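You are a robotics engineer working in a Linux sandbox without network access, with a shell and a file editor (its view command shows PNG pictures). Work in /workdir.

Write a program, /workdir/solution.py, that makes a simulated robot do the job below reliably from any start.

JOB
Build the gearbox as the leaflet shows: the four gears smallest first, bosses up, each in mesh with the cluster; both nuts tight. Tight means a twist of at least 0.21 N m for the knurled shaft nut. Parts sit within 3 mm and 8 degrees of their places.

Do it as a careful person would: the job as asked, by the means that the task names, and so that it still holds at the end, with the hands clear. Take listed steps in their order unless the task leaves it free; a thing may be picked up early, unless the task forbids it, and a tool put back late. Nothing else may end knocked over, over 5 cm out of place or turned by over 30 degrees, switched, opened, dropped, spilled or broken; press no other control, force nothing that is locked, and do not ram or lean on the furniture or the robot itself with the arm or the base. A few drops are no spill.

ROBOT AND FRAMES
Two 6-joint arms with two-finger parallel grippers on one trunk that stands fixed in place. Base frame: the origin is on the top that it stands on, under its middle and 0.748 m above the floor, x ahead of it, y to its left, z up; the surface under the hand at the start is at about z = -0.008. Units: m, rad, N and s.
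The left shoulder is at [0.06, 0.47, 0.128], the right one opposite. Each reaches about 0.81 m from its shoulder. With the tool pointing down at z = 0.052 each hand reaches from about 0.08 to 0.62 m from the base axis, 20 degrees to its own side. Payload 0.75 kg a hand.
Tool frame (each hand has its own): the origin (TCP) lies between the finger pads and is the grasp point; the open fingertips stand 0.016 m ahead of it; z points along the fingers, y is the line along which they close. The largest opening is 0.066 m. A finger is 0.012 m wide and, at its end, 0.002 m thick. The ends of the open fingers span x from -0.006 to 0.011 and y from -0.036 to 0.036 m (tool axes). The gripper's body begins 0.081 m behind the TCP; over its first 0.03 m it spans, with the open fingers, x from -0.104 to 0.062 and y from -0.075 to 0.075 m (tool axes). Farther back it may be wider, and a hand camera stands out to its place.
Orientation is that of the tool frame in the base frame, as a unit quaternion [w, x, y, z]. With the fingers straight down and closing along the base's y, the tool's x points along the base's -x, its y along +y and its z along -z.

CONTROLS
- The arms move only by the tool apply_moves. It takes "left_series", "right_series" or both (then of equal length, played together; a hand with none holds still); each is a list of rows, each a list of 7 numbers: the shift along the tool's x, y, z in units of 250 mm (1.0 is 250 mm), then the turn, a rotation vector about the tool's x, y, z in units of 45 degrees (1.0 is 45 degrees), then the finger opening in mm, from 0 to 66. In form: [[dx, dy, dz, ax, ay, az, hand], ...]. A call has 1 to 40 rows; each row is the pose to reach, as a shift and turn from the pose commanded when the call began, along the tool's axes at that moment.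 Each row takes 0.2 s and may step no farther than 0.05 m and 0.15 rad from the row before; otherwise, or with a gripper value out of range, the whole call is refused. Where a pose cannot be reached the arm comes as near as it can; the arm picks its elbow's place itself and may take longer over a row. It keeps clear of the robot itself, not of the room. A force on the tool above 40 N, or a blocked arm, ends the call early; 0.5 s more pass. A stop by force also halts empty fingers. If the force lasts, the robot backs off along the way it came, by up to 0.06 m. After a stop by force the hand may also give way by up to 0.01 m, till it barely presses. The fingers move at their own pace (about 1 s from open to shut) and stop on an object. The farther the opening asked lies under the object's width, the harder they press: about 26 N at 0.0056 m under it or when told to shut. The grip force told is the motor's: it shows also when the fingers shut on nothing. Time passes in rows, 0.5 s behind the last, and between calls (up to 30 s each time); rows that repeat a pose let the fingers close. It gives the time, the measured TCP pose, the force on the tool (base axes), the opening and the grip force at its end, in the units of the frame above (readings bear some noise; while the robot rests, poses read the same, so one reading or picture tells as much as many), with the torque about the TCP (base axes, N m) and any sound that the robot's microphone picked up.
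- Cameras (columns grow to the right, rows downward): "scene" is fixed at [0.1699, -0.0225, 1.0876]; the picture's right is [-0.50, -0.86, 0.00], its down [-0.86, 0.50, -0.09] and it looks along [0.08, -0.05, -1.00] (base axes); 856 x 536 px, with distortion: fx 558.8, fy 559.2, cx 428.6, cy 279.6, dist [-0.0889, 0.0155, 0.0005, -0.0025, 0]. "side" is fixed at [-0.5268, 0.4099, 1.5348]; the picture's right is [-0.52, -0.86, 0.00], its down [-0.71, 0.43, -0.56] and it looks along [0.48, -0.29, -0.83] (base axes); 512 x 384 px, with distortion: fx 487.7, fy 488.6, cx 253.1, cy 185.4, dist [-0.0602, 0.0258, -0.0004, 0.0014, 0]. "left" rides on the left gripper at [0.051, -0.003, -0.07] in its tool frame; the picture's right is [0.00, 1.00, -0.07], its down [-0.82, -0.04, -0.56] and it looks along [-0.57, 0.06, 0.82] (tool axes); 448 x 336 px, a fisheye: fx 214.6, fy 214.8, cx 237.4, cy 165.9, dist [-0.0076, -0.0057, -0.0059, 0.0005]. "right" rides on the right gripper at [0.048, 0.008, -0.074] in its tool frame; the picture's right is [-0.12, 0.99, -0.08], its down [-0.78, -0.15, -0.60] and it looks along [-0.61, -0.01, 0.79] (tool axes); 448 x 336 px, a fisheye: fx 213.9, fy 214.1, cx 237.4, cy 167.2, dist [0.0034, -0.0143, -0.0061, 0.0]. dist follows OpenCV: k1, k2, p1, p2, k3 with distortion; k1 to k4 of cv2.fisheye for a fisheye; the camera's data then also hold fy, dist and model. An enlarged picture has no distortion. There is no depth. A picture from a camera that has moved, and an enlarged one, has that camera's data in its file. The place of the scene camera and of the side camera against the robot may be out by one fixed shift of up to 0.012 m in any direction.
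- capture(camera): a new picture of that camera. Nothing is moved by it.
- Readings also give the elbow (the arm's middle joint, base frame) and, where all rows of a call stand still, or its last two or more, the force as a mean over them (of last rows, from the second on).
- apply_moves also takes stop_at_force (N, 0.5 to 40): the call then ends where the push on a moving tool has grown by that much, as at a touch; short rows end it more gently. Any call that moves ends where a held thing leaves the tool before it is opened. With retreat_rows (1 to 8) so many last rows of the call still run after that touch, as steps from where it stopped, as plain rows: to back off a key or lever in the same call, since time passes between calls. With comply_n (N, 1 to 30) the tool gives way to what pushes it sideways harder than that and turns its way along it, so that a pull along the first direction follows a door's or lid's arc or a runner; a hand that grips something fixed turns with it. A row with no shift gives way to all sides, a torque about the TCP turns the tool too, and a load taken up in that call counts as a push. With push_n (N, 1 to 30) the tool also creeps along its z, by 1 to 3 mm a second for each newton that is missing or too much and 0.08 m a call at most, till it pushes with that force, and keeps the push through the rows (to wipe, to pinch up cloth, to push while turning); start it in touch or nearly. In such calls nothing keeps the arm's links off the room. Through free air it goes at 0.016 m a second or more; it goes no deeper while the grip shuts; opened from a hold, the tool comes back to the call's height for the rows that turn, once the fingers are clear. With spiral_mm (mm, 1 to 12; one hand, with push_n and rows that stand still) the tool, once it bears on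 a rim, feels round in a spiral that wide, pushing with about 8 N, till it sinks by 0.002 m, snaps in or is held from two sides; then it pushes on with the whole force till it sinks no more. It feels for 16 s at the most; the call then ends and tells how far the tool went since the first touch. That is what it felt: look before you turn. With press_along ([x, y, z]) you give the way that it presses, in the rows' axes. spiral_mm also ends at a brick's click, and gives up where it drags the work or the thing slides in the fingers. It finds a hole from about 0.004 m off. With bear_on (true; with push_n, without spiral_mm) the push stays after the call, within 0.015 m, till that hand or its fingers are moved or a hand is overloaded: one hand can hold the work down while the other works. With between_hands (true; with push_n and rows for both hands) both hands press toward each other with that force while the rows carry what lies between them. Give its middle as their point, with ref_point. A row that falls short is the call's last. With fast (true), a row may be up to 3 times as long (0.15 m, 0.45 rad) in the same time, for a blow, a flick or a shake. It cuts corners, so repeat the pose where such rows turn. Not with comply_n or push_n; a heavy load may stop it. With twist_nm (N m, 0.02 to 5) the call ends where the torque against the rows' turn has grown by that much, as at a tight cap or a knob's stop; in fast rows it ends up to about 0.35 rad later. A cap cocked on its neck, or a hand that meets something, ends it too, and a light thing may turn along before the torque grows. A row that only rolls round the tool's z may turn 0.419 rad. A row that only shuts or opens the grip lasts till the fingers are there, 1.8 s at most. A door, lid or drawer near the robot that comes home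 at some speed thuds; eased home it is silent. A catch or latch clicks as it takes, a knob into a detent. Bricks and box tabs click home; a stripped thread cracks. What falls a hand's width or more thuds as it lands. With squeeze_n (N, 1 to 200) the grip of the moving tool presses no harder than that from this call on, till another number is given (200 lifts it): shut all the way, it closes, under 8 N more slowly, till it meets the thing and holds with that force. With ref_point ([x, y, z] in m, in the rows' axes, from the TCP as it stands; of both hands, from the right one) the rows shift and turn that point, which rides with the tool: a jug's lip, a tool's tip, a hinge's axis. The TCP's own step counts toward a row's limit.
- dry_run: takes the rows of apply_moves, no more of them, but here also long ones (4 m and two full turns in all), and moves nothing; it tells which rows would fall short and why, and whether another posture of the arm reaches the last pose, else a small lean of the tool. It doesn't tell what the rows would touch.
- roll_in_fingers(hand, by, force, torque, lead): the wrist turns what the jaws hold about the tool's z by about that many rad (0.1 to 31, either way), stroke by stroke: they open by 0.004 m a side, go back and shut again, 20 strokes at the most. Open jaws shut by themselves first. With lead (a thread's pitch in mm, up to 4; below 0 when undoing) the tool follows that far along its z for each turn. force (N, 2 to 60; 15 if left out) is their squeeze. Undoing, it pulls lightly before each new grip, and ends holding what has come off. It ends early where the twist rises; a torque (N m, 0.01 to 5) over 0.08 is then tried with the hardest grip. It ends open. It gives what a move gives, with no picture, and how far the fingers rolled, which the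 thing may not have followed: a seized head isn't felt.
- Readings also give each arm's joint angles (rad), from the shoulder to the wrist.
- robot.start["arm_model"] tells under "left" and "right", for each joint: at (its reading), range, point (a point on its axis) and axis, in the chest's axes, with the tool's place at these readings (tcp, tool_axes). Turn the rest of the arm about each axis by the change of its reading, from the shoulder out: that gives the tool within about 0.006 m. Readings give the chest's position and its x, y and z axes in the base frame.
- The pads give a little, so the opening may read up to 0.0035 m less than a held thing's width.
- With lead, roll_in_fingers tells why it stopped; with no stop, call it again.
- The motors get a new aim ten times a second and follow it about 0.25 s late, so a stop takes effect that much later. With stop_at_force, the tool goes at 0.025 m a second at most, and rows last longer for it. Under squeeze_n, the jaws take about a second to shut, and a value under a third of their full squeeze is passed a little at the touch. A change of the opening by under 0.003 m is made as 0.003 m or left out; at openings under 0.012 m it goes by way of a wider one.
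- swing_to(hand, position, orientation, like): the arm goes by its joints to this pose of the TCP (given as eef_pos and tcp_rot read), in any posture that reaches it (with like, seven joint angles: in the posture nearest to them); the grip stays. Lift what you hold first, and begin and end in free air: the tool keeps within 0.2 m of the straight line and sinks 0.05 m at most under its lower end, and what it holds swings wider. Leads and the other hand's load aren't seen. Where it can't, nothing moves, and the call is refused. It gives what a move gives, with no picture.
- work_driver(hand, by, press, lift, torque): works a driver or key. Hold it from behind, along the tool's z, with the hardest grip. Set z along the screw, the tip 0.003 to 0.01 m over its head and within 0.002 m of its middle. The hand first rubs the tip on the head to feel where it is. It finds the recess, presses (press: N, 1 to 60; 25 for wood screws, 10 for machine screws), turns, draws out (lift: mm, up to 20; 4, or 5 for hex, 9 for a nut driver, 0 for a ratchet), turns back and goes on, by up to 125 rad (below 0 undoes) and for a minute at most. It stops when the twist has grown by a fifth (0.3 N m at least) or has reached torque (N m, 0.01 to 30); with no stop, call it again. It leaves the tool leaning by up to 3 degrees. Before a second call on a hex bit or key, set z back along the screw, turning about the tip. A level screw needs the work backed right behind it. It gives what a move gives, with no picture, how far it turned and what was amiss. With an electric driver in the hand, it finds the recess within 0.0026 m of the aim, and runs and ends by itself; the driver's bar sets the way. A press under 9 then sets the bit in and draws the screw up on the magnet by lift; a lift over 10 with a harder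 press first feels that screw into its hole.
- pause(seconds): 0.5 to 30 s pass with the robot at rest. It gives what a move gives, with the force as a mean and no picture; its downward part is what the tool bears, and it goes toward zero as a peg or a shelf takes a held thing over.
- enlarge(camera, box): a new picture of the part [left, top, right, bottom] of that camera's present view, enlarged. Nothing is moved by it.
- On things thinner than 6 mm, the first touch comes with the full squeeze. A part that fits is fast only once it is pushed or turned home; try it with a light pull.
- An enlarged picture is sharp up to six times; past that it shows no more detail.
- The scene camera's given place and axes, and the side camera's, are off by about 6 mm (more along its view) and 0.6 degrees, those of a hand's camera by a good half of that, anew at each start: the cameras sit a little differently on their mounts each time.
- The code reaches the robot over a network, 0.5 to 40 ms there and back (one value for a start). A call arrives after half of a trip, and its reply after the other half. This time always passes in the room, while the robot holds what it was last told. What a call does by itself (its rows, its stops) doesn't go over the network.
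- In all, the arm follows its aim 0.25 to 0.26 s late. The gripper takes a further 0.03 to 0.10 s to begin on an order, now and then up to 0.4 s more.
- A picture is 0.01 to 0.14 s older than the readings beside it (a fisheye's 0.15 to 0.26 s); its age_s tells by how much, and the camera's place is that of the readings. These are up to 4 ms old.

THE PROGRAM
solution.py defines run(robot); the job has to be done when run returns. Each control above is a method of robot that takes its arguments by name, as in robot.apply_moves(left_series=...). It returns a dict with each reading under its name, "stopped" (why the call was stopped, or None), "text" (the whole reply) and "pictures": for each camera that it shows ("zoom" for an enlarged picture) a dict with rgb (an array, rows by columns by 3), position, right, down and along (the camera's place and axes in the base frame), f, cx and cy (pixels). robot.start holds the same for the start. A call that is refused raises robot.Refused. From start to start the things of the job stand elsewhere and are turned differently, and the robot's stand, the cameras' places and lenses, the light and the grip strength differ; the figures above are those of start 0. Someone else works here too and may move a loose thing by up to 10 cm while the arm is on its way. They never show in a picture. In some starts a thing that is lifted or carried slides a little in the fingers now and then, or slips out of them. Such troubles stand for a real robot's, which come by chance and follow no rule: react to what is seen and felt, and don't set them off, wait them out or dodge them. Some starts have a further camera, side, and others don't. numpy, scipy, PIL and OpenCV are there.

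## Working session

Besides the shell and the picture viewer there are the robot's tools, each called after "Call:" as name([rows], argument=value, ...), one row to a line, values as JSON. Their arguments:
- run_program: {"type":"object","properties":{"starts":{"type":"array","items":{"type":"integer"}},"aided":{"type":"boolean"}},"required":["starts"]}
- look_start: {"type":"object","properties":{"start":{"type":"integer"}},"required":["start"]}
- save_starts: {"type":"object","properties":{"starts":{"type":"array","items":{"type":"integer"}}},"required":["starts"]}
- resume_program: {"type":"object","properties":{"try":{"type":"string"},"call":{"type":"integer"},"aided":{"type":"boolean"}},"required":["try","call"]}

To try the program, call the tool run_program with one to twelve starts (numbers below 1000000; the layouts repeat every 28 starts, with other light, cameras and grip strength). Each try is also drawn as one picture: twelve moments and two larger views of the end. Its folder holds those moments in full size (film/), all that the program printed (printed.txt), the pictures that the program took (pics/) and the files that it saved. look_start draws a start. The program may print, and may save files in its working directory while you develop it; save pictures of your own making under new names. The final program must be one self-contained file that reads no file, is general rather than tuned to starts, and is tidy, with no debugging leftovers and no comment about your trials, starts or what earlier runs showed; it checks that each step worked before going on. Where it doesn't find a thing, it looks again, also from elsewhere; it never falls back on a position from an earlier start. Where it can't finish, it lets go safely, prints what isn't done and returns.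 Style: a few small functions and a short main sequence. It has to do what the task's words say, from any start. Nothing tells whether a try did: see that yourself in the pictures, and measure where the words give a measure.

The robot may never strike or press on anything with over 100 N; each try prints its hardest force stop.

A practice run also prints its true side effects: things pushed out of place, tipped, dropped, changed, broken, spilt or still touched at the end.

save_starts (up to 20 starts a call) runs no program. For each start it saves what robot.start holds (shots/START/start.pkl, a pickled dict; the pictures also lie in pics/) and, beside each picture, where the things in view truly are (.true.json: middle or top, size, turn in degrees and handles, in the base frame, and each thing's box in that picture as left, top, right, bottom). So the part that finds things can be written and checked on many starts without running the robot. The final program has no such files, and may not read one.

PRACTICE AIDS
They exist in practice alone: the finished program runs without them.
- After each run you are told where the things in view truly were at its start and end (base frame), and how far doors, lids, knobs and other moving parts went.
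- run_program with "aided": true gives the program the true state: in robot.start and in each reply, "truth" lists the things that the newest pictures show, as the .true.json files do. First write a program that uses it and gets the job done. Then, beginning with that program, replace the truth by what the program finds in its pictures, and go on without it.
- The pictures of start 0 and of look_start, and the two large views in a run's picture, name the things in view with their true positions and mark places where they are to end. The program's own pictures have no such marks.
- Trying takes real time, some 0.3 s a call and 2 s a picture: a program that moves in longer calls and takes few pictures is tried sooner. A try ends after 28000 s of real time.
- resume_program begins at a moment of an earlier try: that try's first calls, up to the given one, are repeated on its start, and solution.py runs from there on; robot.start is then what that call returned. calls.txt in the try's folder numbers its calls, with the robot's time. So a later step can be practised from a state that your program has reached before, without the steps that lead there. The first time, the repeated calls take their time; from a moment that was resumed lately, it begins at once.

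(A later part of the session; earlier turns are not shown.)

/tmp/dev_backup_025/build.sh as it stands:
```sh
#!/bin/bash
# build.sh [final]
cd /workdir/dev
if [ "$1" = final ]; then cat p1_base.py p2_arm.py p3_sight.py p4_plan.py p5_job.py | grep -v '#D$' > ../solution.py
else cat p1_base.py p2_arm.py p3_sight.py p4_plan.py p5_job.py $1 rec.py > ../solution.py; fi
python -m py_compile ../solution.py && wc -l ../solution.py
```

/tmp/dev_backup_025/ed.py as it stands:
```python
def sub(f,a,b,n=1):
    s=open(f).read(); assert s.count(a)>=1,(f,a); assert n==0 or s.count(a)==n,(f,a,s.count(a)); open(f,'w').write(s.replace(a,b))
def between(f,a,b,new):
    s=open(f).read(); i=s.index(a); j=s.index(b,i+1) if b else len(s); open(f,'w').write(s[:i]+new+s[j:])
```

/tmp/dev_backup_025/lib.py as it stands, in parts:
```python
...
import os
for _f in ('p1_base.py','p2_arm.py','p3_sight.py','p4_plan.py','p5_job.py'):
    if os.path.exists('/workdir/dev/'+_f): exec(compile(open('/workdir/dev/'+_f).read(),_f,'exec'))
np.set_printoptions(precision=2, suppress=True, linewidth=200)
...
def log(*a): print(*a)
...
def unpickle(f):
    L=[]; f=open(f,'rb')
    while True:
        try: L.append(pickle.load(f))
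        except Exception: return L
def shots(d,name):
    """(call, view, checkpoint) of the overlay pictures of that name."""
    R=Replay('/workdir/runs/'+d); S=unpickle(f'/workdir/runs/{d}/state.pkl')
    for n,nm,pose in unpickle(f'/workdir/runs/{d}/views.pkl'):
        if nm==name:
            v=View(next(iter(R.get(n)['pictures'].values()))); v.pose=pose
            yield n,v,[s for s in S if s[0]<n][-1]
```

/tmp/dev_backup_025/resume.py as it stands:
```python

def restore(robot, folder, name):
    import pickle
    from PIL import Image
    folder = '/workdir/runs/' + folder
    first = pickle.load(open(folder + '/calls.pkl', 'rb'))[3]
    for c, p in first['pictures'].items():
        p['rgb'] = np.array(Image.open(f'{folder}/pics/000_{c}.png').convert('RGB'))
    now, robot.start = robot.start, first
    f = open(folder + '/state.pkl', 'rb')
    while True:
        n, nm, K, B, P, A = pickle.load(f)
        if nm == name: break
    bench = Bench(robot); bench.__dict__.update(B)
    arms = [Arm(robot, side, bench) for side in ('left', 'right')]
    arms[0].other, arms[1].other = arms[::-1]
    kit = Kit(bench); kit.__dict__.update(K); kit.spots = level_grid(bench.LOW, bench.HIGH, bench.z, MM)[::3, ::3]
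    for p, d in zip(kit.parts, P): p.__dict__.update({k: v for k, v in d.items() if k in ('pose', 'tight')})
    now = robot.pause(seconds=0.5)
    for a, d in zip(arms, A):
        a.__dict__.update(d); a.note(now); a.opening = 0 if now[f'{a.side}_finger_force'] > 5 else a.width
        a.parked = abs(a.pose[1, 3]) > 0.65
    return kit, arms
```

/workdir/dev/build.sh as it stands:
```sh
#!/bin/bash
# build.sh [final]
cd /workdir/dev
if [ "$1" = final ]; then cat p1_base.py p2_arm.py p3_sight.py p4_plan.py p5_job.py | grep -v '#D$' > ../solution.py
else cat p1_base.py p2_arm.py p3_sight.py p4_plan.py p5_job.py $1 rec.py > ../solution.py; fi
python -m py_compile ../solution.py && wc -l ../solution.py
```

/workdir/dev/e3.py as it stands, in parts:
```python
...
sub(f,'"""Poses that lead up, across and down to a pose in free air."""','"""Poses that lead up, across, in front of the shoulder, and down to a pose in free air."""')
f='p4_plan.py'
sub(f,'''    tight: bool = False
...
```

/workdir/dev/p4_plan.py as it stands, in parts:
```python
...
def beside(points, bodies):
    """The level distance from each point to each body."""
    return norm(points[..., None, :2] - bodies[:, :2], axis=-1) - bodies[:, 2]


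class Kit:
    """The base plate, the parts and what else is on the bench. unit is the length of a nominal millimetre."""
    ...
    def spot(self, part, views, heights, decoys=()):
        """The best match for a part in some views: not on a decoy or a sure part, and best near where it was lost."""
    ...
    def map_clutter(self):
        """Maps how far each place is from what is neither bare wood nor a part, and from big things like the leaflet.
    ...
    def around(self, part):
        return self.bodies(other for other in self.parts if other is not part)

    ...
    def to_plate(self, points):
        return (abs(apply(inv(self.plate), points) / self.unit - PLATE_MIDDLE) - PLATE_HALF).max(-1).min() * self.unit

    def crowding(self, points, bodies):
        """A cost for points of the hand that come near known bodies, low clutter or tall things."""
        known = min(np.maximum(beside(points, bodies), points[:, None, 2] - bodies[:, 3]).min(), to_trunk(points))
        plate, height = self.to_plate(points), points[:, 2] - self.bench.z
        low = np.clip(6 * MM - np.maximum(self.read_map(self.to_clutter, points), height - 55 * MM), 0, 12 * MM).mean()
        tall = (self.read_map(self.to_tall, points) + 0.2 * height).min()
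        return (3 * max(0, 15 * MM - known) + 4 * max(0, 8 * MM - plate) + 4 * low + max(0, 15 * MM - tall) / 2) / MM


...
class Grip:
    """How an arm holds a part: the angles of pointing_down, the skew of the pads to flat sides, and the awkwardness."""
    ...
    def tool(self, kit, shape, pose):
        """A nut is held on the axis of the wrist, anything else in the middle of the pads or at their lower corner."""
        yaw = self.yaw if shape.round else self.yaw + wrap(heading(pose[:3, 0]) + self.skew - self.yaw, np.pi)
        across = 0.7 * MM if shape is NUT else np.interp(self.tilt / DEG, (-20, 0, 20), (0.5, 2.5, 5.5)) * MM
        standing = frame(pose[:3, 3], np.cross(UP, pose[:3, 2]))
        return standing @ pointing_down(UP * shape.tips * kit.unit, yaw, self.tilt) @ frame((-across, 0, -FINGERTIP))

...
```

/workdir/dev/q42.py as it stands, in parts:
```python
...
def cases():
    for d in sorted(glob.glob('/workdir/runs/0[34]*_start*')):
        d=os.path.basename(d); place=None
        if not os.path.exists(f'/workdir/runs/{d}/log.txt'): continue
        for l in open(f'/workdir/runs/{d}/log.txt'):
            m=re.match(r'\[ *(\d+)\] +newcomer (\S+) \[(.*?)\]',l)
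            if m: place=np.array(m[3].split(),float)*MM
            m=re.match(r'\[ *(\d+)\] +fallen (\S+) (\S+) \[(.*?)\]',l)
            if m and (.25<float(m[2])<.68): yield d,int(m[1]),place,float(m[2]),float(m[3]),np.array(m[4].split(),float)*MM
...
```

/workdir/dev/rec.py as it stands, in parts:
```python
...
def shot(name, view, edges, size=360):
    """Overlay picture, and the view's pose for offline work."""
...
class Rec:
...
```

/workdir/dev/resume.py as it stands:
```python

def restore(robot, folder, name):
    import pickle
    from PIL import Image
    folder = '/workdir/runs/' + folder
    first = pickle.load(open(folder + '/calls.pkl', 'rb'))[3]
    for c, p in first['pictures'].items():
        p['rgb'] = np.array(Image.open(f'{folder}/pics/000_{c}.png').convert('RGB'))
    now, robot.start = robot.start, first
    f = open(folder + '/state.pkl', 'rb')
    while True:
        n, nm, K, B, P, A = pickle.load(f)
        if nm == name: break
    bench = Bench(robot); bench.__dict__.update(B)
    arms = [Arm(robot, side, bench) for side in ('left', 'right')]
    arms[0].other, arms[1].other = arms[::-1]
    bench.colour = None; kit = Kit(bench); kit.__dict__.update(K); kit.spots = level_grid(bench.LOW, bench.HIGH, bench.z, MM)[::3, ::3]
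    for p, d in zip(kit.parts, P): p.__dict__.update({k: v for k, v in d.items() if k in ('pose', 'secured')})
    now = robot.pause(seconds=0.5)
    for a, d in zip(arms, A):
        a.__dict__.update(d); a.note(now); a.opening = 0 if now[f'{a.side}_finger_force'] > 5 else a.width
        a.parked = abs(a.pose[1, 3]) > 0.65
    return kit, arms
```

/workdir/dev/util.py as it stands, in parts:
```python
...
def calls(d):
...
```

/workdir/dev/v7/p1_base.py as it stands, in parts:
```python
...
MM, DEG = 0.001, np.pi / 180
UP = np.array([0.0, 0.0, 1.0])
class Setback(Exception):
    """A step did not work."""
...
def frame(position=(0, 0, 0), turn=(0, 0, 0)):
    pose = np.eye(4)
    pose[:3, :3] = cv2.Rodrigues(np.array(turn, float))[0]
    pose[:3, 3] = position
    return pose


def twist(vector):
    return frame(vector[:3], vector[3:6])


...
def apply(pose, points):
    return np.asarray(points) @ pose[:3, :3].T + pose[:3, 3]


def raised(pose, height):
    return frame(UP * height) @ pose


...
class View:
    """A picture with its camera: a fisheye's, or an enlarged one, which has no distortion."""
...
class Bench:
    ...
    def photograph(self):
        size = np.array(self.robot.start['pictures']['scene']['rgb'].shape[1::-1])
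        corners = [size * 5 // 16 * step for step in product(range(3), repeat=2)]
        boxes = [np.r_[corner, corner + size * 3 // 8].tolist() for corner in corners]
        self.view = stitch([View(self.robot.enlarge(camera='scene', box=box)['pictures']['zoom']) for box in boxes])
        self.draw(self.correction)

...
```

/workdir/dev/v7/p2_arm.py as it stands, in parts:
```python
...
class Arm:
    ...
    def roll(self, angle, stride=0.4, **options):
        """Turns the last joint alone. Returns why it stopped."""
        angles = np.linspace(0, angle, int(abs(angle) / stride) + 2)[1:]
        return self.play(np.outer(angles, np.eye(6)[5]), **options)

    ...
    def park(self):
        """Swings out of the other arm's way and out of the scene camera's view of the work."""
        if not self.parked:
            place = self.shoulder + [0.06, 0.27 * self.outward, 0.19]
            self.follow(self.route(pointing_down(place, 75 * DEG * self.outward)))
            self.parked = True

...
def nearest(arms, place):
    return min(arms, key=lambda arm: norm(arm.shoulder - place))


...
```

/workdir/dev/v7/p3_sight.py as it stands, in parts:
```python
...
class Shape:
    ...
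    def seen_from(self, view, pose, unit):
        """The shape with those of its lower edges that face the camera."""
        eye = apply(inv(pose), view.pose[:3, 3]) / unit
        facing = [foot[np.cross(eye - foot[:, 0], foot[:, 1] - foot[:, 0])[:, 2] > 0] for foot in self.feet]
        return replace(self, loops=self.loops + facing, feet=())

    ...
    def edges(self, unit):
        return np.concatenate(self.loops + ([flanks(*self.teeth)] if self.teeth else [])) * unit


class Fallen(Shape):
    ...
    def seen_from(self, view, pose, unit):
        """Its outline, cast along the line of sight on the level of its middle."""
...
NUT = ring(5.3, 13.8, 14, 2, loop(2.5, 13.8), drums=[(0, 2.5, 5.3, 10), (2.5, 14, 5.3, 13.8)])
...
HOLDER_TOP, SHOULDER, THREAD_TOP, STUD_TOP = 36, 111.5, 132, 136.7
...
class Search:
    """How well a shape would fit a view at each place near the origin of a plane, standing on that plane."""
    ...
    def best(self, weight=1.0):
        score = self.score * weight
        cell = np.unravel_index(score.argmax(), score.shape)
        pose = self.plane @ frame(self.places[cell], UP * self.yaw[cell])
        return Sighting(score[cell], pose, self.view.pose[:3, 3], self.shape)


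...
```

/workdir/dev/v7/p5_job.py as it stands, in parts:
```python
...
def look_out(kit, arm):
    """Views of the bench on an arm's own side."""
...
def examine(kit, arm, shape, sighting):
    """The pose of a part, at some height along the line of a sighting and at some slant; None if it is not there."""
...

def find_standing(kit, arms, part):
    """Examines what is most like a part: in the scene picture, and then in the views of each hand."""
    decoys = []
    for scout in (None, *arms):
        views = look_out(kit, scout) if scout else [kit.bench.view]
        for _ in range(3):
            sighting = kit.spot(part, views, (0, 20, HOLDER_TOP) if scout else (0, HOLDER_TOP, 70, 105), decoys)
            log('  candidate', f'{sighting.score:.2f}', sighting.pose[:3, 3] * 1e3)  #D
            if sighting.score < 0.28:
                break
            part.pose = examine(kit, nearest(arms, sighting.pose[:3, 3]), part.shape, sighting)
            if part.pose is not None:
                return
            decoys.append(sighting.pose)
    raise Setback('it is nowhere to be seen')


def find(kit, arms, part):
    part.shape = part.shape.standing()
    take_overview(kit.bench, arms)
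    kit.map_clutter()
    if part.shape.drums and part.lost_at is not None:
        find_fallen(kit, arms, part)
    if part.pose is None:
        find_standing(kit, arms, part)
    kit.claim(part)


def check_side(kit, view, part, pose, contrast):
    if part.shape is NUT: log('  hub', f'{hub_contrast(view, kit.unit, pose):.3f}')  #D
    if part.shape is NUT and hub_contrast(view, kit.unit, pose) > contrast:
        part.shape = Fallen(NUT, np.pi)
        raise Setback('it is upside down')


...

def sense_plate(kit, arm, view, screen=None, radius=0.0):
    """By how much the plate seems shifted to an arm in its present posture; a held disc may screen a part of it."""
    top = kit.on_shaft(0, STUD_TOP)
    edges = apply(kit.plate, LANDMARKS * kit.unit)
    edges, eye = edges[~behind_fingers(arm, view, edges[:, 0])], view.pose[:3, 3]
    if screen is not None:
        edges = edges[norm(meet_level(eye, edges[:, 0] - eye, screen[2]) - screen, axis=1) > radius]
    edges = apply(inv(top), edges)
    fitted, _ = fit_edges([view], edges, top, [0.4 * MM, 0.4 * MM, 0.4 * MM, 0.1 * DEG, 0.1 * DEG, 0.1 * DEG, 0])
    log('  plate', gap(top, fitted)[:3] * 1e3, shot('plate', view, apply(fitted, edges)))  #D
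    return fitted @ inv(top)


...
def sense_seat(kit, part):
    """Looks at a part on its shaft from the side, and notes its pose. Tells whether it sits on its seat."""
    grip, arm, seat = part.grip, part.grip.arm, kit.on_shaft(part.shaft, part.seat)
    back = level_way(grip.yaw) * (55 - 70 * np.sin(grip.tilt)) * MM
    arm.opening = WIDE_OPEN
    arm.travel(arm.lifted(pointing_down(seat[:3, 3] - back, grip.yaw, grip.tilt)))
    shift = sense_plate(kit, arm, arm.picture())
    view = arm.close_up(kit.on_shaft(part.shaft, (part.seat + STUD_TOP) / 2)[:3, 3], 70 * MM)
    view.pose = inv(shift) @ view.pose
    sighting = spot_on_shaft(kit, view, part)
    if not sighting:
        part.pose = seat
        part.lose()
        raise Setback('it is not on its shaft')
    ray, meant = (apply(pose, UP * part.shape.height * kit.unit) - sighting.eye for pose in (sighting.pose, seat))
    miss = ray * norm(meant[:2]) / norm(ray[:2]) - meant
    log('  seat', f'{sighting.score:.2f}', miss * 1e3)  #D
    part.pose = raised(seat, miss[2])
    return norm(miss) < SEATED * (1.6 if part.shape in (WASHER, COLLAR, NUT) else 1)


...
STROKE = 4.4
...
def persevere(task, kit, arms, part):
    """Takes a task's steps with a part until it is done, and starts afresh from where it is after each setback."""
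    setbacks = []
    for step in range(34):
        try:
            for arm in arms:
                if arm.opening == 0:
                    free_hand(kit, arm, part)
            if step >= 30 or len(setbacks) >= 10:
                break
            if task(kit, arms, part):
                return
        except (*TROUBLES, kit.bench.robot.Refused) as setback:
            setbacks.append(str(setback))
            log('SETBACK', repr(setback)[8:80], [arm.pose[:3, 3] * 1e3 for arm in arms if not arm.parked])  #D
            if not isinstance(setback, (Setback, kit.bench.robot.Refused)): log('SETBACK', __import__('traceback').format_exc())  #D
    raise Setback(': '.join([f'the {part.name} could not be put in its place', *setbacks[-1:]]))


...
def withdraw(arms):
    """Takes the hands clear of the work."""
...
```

View /workdir/pics/a.png

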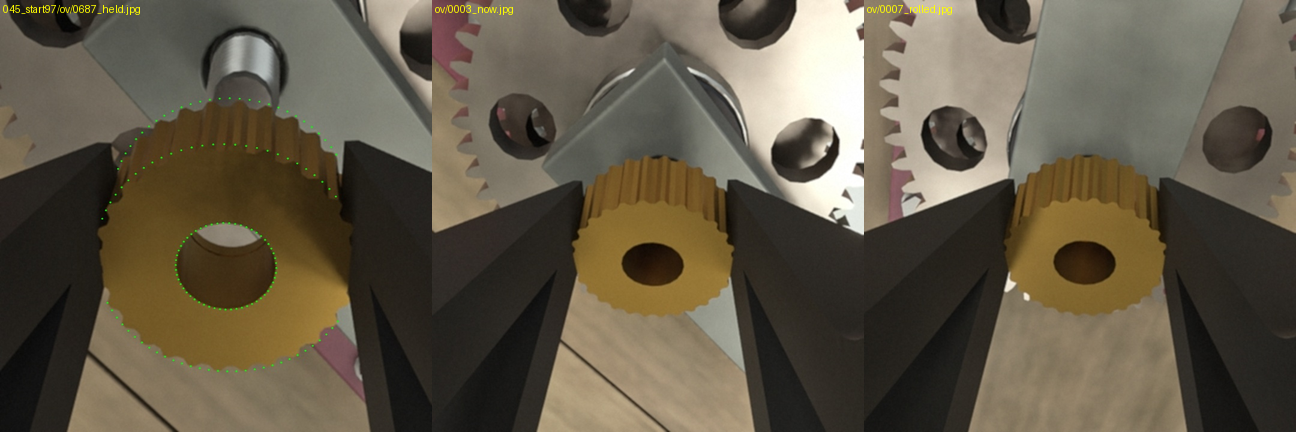

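```bash
cd /workdir/dev; cat > /tmp/e.py <<'E'
import sys; sys.path.insert(0,'/workdir/dev')
from ed import *
f='p5_job.py'
sub(f,'''def sense_plate(kit, arm, view, screen=None, radius=0.0):''','''def sense_lean(kit, arm, shape, held):
    """By how much a held part has turned in the fingers, about the line along which they close."""
    pivot = frame(UP * shape.height / 2 * kit.unit)
    view = arm.close_up((arm.pose @ held @ pivot)[:3, 3], (shape.radius + 12) * kit.unit)
    shape, middle = shape.seen_from(view, arm.pose @ held, kit.unit), arm.pose @ held @ pivot
    guesses = [(middle @ frame(UP * slide * MM, (0, lean * DEG, 0)) @ inv(pivot), lean * DEG)
               for slide, lean in product(range(-4, 5, 2), range(-36, 37, 2))]
    return max((Search(view, shape, kit.unit, guess, 7 * MM, 0.4 * MM).best().score, lean) for guess, lean in guesses)[1]


def sense_plate(kit, arm, view, screen=None, radius=0.0):''')
E
python /tmp/e.py; cat > q47.py <<'E'
from lib import *
import glob,re
class A:
    def close_up(s,*a): return s.view
def one(d,n,v,s,side):
    K=Kit.__new__(Kit); K.__dict__.update(s[2]); arm=[a for a in s[5] if a['side']==side][0]
    a=A(); a.view=v; a.pose=v.pose@inv(arm['bracket']@twist(arm['flaws'][12:]))
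    held=inv(Grip(None,0,0,0).tool(K,NUT,np.eye(4)))
    return sense_lean(K,a,NUT,held)/DEG
S=unpickle('/workdir/runs/045_start97/state.pkl')[-1]
import json
for (n,nm,pose),f in zip(unpickle('/workdir/runs/046_start97/views.pkl'),sorted(glob.glob('/workdir/runs/046_start97/pics/*zoom.png'))[-2:]):
    C={c[0]:c for c in unpickle('/workdir/runs/046_start97/calls.pkl')}
    p=C[n][3]['pictures']['zoom']; p['rgb']=np.array(Image.open(f).convert('RGB')); v=View(p); v.pose=pose; t=time.time(); print(nm,one(None,n,v,S,'right'),time.time()-t)
for d in sorted(glob.glob('/workdir/runs/04[345]*')):
    d=d.split('/')[-1]; o=[]; L=open(f'/workdir/runs/{d}/log.txt').read().splitlines()
    for n,v,s in shots(d,'held'):
        if 'nut' in s[1]:
            pl=[l for l in L if '] plan' in l and int(l[1:l.index(']')])<n][-1]
            o.append(one(d,n,v,s,'left' if 'left' in pl else 'right'))
    print(d,np.round(o),end='; ')
E
python q47.py
```

```text
now 14.0 1.951662302017212
rolled 12.0 1.9213323593139648
043_start105 [-2.  0.]; 043_start119 [-2.  0.]; 043_start80 [-2. -2.]; 043_start81 [-2.  2.]; 043_start82 [-2. -2.]; 043_start84 [-2. -2.]; 043_start89 [-2. -2.]; 043_start92 [-2. -4. -2.]; 044_start104 [-2.  0.]; 044_start113 [-2.  0.]; 044_start131 [-2.]; 044_start86 [0. 0.]; 044_start87 [-2. -2.]; 044_start90 [ 0. -2.]; 044_start93 [-2. -2.]; 044_start95 [-2.  0.]; 045_start100 [-2. -2.]; 045_start101 [-2. -2.]; 045_start131 [-2.]; 045_start94 []; 045_start96 [-2. -4.]; 045_start97 [0.]; 045_start98 [-2. -2.]; 045_start99 [-2. -2.]; 
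```

```bash
cd /workdir/dev; cat > /tmp/e.py <<'E'
import sys; sys.path.insert(0,'/workdir/dev')
from ed import *
f='p5_job.py'
between(f,'def sense_lean(','def sense_plate(','''def sense_lean(kit, arm, shape, held):
    """By how much a held part has turned in the fingers, about the line along which they close."""
    pivot = frame(UP * shape.height / 2 * kit.unit)
    middle, fits = arm.pose @ held @ pivot, []
    view = arm.close_up(middle[:3, 3], (shape.radius + 12) * kit.unit)
    shape = shape.seen_from(view, arm.pose @ held, kit.unit)
    for slide, lean in product(np.arange(-4, 5, 2) * MM, np.arange(-36, 37, 2) * DEG):
        guess = middle @ frame(UP * slide, (0, lean, 0)) @ inv(pivot)
        fits.append((Search(view, shape, kit.unit, guess, 7 * MM, 0.4 * MM).best().score, lean))
    log('  lean', f'{max(fits)[0]:.2f} {max(fits)[1] / DEG:.1f}', shot('lean', view, apply(arm.pose @ held, shape.edges(kit.unit))))  #D
    return max(fits)[1]


''')
sub(f,'''    if part.shape is NUT:
        arm.roll(STROKE / 2 - max(0, arm.rolled), 0.25, twist_nm=0.15)
''','''    if part.shape is NUT:
        if abs(sense_lean(kit, arm, NUT, held)) > 7 * DEG:
            raise Setback('it is cocked on its stud')
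        arm.roll(STROKE / 2 - max(0, arm.rolled), 0.25, twist_nm=0.15)
''')
sub(f,'''    part.pose = raised(seat, miss[2])
''','''    miss[2] = max(miss[2], 0)  # nothing can sink into its seat
    part.pose = raised(seat, miss[2])
''')
between(f,'def find_standing(','def find(kit','''def find_standing(kit, arms, part):
    """Examines what is most like a part: in the scene picture, and then in the views of both hands."""
    decoys = []
    for scouts, heights, count in (((), (0, HOLDER_TOP, 70, 105), 3), (arms, (0, 20, HOLDER_TOP), 6)):
        views = [view for scout in scouts for view in look_out(kit, scout)] or [kit.bench.view]
        for _ in range(count):
            sighting = kit.spot(part, views, heights, decoys)
            log('  candidate', f'{sighting.score:.2f}', sighting.pose[:3, 3] * 1e3)  #D
            if sighting.score < 0.28:
                break
            pose = examine(kit, nearest(arms, sighting.pose[:3, 3]), part.shape, sighting)
            if pose is not None and (kit.bears(part, pose) or not part.shape.small):
                part.pose = pose
                return
            decoys.append(sighting.pose)
    raise Setback('it is nowhere to be seen')


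''')
sub('p4_plan.py','''    def crowding(self, points, bodies):''','''    def bears(self, part, pose):
        """Whether a part at a pose has something to lie on. A ring that is drawn on a leaflet has not."""
        height = (pose[2, 3] - self.bench.z) / self.unit
        foot = np.array([*pose[:2, 3], self.bench.z])
        to_support = min(self.to_plate(foot), beside(foot, self.around(part)).min())
        return height < 4 or abs(height - part.holder) < 6 or to_support < part.shape.radius * self.unit

    def crowding(self, points, bodies):''')
E
python /tmp/e.py; grep -h "examine" ../runs/0[34]*/log.txt | awk '{for(i=1;i<=NF;i++) if($i=="examine" && $(i+1)>0.47) print}' | wc -l; for f in ../runs/0[34]*/log.txt; do awk -v f=$f '/=====/{n=$0} /examine/{for(i=1;i<=NF;i++) if($i=="examine" && $(i+1)>0.47 && n ~ /nut|collar|washer|shim/) print substr(f,9,13), substr(n,13,16), $0}' $f; done | cut -c1-110
```

```text
108
031_start44/l spacer collar [136]   examine 0.83 [ 301.1 -400.8    1.9] [1.6 0.5] ['', '', '']
031_start44/l first nut [218]   examine 0.79 [ 284.9 -334.3    2.5] [1.5 1. ] ['', '', '']
031_start44/l second nut [303]   examine 0.76 [172.8 228.4   0.5] [-1.5 -2.2] ['', '', '']
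032_start46/l spacer collar [159]   examine 0.81 [216.7 225.2  -2.7] [-0.   0.7] ['', '', '']
032_start46/l first nut [241]   examine 0.78 [ 92.6 161.9  -0.1] [-1.7 -1.2] ['', '', '']
032_start46/l second nut [290]   examine 0.78 [ 183.3 -213.9   -2.7] [-1.7  2.3] ['', '', '']
032_start46/l second nut [332]   examine 0.77 [ 216.5 -273.1   -2.7] [0.2 2.1] ['', '', '']
033_start67/l bronze washer 24 [506]   examine 0.74 [182.4 250.9   9.1] [-0.4 -4.7] ['', '', '']
033_start67/l bronze washer 24 [515]   examine 0.68 [225.2 327.9  32.8] [ 2.  -2.4] ['', '', '']
033_start67/l second nut 1031. [979]   examine 0.79 [182.2 250.9  -1.9] [ 1.9 -1.3] ['', '', '']
033_start76/l spacer collar 24 [368]   examine 0.78 [  93.8 -155.4   -0.7] [1. 0.] ['', '', '']
033_start79/l bronze washer 15 [366]   examine 0.73 [ 59.8 234.6  -1.8] [ 1.8 -4. ] ['', '', '']
034_start32/l bronze washer 15 [137]   examine 0.77 [331.8 -15.9  -1.8] [4.4 3.6] ['', '', '']
034_start32/l bronze washer 15 [192]   examine 0.60 [203.2 167.7  -2.8] [ 4.5 -0.4] ['', '', '']
034_start32/l bronze washer 15 [202]   examine 0.78 [ 228.5 -129.2   -2.2] [1.7 5.8] ['', '', '']
034_start32/l bronze washer 15 [229]   examine 0.78 [ 228.3 -129.2   -2.3] [-1.8  3.4] ['', '', '']
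034_start32/l bronze washer 15 [239]   examine 0.59 [203.5 167.7  -2.3] [3.3 0.5] ['', '', '']
034_start32/l bronze washer 15 [249]   examine 0.78 [331.9 -15.8  -1.5] [2.6 2.7] ['', '', '']
034_start32/l bronze washer 15 [268]   examine 0.78 [331.9 -15.9  -2. ] [4.3 3.8] ['', '', '']
034_start32/l bronze washer 15 [332]   examine 0.61 [203.2 167.9  -2.4] [ 1.6 -8.2] ['', '', '']
034_start32/l bronze washer 15 [361]   examine 0.60 [202.4 165.9  -7.6] [-2.4 -3.3] ['', '', '']
034_start32/l bronze washer 15 [371]   examine 0.77 [ 228.6 -128.9   -2.1] [2.5 5.2] ['', '', '']
034_start32/l bronze washer 15 [380]   examine 0.78 [332.1 -15.6  -1.9] [2.1 2.9] ['', '', '']
034_start32/l bronze washer 15 [399]   examine 0.76 [331.8 -16.1  -1.7] [4.2 6.5] ['', '', '']
034_start32/l bronze washer 15 [463]   examine 0.61 [203.3 168.   -2. ] [ 1.9 -3.7] ['', '', '']
034_start32/l bronze washer 15 [491]   examine 0.77 [ 228.5 -128.9   -2.5] [3.  5.2] ['', '', '']
034_start32/l bronze washer 15 [501]   examine 0.60 [202.3 166.   -8. ] [-2.5 -2.8] ['', '', '']
034_start32/l bronze washer 15 [626]   examine 0.78 [ 228.6 -129.1   -2.3] [-0.2  4.2] ['', '', '']
034_start32/l bronze washer 15 [653]   examine 0.79 [ 228.8 -129.4   -2.2] [3.4 3.4] ['', '', '']
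034_start32/l bronze washer 15 [756]   examine 0.78 [ 228.6 -129.3   -2.3] [3.3 5. ] ['', '', '']
034_start32/l bronze washer 15 [783]   examine 0.77 [ 228.7 -129.5   -2.1] [4.  3.7] ['', '', '']
034_start42/l bronze washer 15 [146]   examine 0.77 [153.5 191.7  -9. ] [ 3.5 -1.1] ['', '', '']
034_start55/l bronze washer 15 [169]   examine 0.55 [240.1 -71.1  17.4] [1.5 2.3] ['', '', '']
034_start55/l bronze washer 15 [247]   examine 0.73 [215.4 147.1  -1. ] [0.5 1.3] ['', '', '']
034_start55/l bronze washer 15 [280]   examine 0.63 [248.2 -67.8  17.7] [-4.8 -0.3] ['', '', '']
034_start55/l bronze washer 15 [310]   examine 0.56 [263.4 -63.7  17.8] [-3.9  0.7] ['', '', '']
034_start55/l spacer collar 68 [644]   examine 0.72 [ 236.1 -172.2   18.1] [-1.6  0.3] ['', '', '']
034_start79/l bronze washer 15 [145]   examine 0.65 [164.1 -49.5   3.3] [-20.6   0.4] ['', '', '']
034_start79/l bronze washer 15 [154]   examine 0.73 [ 330.2 -122.7    9. ] [4.1 3.8] ['', '', '']
034_start79/l bronze washer 15 [192]   examine 0.70 [ 330.  -122.6    9.5] [5.6 4.2] ['', '', '']
034_start79/l bronze washer 15 [277]   examine 0.62 [164.1 -49.5   3.4] [-20.5   2.7] ['', '', '']
034_start79/l bronze washer 15 [286]   examine 0.73 [ 330.2 -122.7    8.6] [4.4 5.4] ['', '', '']
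034_start79/l bronze washer 15 [324]   examine 0.69 [ 329.8 -122.6    9.9] [5.3 4.4] ['', '', '']
034_start79/l bronze washer 15 [393]   examine 0.68 [ 478.1 -381.4   10.9] [ 2.2 -5.9] ['', '', '']
034_start79/l bronze washer 15 [412]   examine 0.64 [164.  -49.2   3.1] [-20.2   0.8] ['', '', '']
034_start79/l bronze washer 15 [421]   examine 0.72 [ 330.  -122.8    9.1] [3.9 3.3] ['', '', '']
034_start79/l bronze washer 15 [459]   examine 0.70 [ 329.9 -122.5    9. ] [5.3 1.9] ['', '', '']
034_start79/l bronze washer 15 [543]   examine 0.62 [164.1 -49.    3.3] [-19.6  -1.7] ['', '', '']
034_start79/l bronze washer 15 [552]   examine 0.73 [ 330.1 -122.9    9.6] [3.8 3.8] ['', '', '']
034_start79/l bronze washer 15 [590]   examine 0.70 [ 329.9 -122.8    9.8] [5.9 5.1] ['', '', '']
034_start79/l bronze washer 15 [674]   examine 0.65 [164.2 -49.3   3. ] [-19.8   0.4] ['', '', '']
034_start79/l spacer collar 17 [854]   examine 0.66 [ 218.5 -189.2   20.1] [ 0.5 -0.3] ['', '', '']
037_start51/l bronze washer 15 [164]   examine 0.72 [248.5   3.9   0.5] [ -0.9 -13. ] ['', '', '']
037_start51/l spacer collar 37 [278]   examine 0.82 [  57.  -181.7   -3.4] [ 0.7 -2. ] ['', '', '']
037_start53/l bronze washer 15 [136]   examine 0.82 [191.9 231.1  -6.3] [ 2.9 -4.3] ['', '', '']
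040_start69/l bronze washer 15 [342]   examine 0.76 [187.3 107.    2.8] [-4.1 -2.4] ['', '', '']
040_start69/l bronze washer 15 [374]   examine 0.75 [193.3 106.    2.6] [-2.6 -2.6] ['', '', '']
040_start69/l first nut 1043.8 [920]   examine 0.77 [ 146.1 -222.6    0.7] [1.8 0.8] ['', '', '']
040_start69/l first nut 1043.8 [998]   examine 0.82 [  89.4 -165.6    2.2] [-0.8  0.4] ['', '', '']
040_start69/l  second nut 1423 [1132]   examine 0.82 [ 212.6 -479.2    2. ] [ 2.1 -3.7] ['', '', '']
040_start72/l first nut 799.6 [529]   examine 0.80 [ 354.5 -242.     2.3] [-0.2  0.6] ['', '', '']
040_start78/l bronze washer 15 [239]   examine 0.79 [ 85.1 227.5  -7.1] [-0.4 -6.3] ['', '', '']
044_start95/l bronze washer 24 [570]   examine 0.80 [181.6 250.7   5.6] [ 3.1 -2.8] ['', '', '']
044_start95/l bronze washer 24 [579]   examine 0.77 [224.5 327.4  29.3] [ 2.1 -1. ] ['', '', '']
044_start95/l second nut 895.7 [988]   examine 0.83 [181.5 251.2  -4.1] [ 1.5 -1.5] ['', '', '']
045_start131/  first nut 1048. [1608]   examine 0.70 [  58.2 -242.3  -11.5] [ 3.7 -1.1] ['', '', '']
045_start131/  first nut 1048. [1694]   examine 0.84 [  83.7 -217.8  -10.2] [0.2 2.2] ['', '', '']
045_start131/  second nut 1464 [1822]   examine 0.57 [502.4 446.4   6.1] [-0.4 -5.6] ['', '', '']
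045_start96/l  second nut 943. [1062]   examine 0.83 [306.3  92.4  -8.7] [ 0.4 -1.2] ['', '', '']
```

```bash
cd /workdir/dev; for f in ../runs/0{33,39,40,43,44,45}*/log.txt; do awk -v f=$f '/=====|END/{if(s>=3||k>0) printf "%s %s sb=%d force=%d; ", substr(f,9,12), n, s, k; n=$(NF-2) $(NF-1); s=0;k=0} /SETBACK/{s++; if($0~/force/)k++}' $f; done; echo; cat > exp18.py <<'E'


def run(robot):
    robot = Rec(robot)
    kit, arms = restore(robot, '045_start131', 'second nut')
    for arm in arms: arm.park()
    for p in kit.parts[:-1]: p.threaded = True
    kit.bench.photograph(); kit.first_colour = kit.bench.colour; kit.map_clutter()
    for part in kit.parts[-1:]:
        persevere(advance, kit, arms, part)
    withdraw(arms)
E
./build.sh "resume.py exp18.py"
```

```text
033_start32/ spacercollar sb=8 force=0; 033_start55/ bronzewasher sb=25 force=24; 033_start79/ bronzewasher sb=12 force=8; 039_start59/ smallestgear sb=8 force=0; 040_start69/ bronzewasher sb=4 force=0; 044_start131 secondnut sb=10 force=0; 045_start131 largestgear sb=3 force=0; 045_start131 secondnut sb=10 force=8; 045_start94/ spacercollar sb=3 force=0; 045_start94/ smallestgear sb=10 force=0; 045_start97/ firstnut sb=10 force=0; 
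1850 ../solution.py
```

Call:
resume_program(try="045_start131", call=1785, aided=true)

```text
start 131: the program ran to its end; ended at 1859 s after 429 calls; force stops 0; side effects: none; picture: runs/047_start131/film.png
truly, at the start (base frame, m): bronze washer middle [0.268, 0.175, 0.026], turned -97.0 degrees; spacer collar middle [0.174, -0.353, -0.003], turned 77.0 degrees; black shim middle [0.262, 0.129, 0.026], turned -97.0 degrees; stepped gear cluster middle [0.271, 0.005, 0.031], turned -129.0 degrees; smallest gear middle [0.301, -0.363, -0.001], turned -80.0 degrees; small gear middle [0.456, 0.184, -0.001], turned 91.0 degrees; large gear middle [0.079, -0.315, -0.001], turned -4.0 degrees; largest gear middle [0.153, -0.612, -0.001], turned 80.0 degrees; bearing bridge middle [0.356, 0.087, -0.004], turned -119.0 degrees; knurled shaft nut middle [0.181, -0.478, -0.003], turned -84.0 degrees; knurled shaft nut middle [0.13, -0.191, -0.003], turned -13.0 degrees; leaflet middle [0.505, -0.25, 0.128], turned -94.0 degrees; knurled tower cap middle [0.291, 0.272, 0.005], turned -132.0 degrees; throttle slide middle [0.409, 0.29, 0.028], turned -72.0 degrees; red choke plunger middle [0.413, 0.337, 0.024], turned -97.0 degrees; orange air filter middle [0.329, 0.38, 0.013], turned -105.0 degrees
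truly, at the end (base frame, m): bronze washer middle [0.245, -0.139, 0.013], turned -109.0 degrees; spacer collar middle [0.238, -0.196, 0.018], turned -136.0 degrees; black shim middle [0.238, -0.195, 0.093], turned -115.0 degrees; stepped gear cluster middle [0.245, -0.139, 0.054], turned -136.0 degrees; smallest gear middle [0.238, -0.196, 0.033], turned -44.0 degrees; small gear middle [0.238, -0.196, 0.05], turned 34.0 degrees; large gear middle [0.238, -0.195, 0.067], turned -27.0 degrees; largest gear middle [0.238, -0.195, 0.083], turned 157.0 degrees; bearing bridge middle [0.242, -0.168, 0.1], turned -97.0 degrees; knurled shaft nut middle [0.245, -0.14, 0.113], turned -30.0 degrees; knurled shaft nut middle [0.238, -0.196, 0.112], turned 1.0 degrees; red fibre gasket middle [0.367, 0.87, 0.018], turned -97.0 degrees; float chamber lid middle [0.411, 0.774, -0.002], turned -97.0 degrees
```

```bash
cd /workdir/dev; grep -E "candidate|examine|plan|SETBACK|lean|seat|upright|fallen|enter|hop" ../runs/047_start131/log.txt | cut -c1-130
```

```text
[ 20]   candidate 0.52 [373.  573.   -8.4]
[ 29]   examine 0.18 [363.9 560.2  19.2] [ 1.3 -1.6] ['', '', '']
[ 29]   candidate 0.50 [365.  629.   25.4]
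[ 38]   examine 0.19 [371.9 632.2  32.9] [-16.4 -17.7] ['', '', '']
[ 38]   candidate 0.46 [510.  452.   -8.4]
[ 47]   examine 0.58 [503.5 444.2   6.3] [-2.3  3.2] ['', '', '']
[ 84]   candidate 0.89 [ 184.  -475.    -8.4]
[ 93]   examine 0.86 [ 183.1 -476.9   -8.7] [-0.8 -0.8] ['', '', '']
[316] plan second nut 105 (70 10) right [-30.    0.   11.8 -11.4] [ 447. -548.]
[329] plan second nut 0 (0 0) right [  0.    0.  -11.4  60.7] None
[357]   enter [-0.5  0.6 -5.1] 0.70
[359]   lean 0.63 0.0 
[367]   seat 0.75 [-0.4  0.2  9.7]
[428]   seat 0.73 [-0.2  0.1  0.7]
```

```bash
cd /workdir/dev; cat > /tmp/e.py <<'E'
import sys; sys.path.insert(0,'/workdir/dev')
from ed import *
f='p5_job.py'
sub(f,"if step >= 30 or len(setbacks) >= 10:","if step >= 30 or len(setbacks) >= 10 or sum('force' in setback for setback in setbacks) >= 4:")
E
python /tmp/e.py
./build.sh; df -h /workdir | tail -1; du -sh ../runs
```

```text
1816 ../solution.py
/dev/vda        252G   13G   69G  16% /
11G	../runs
```

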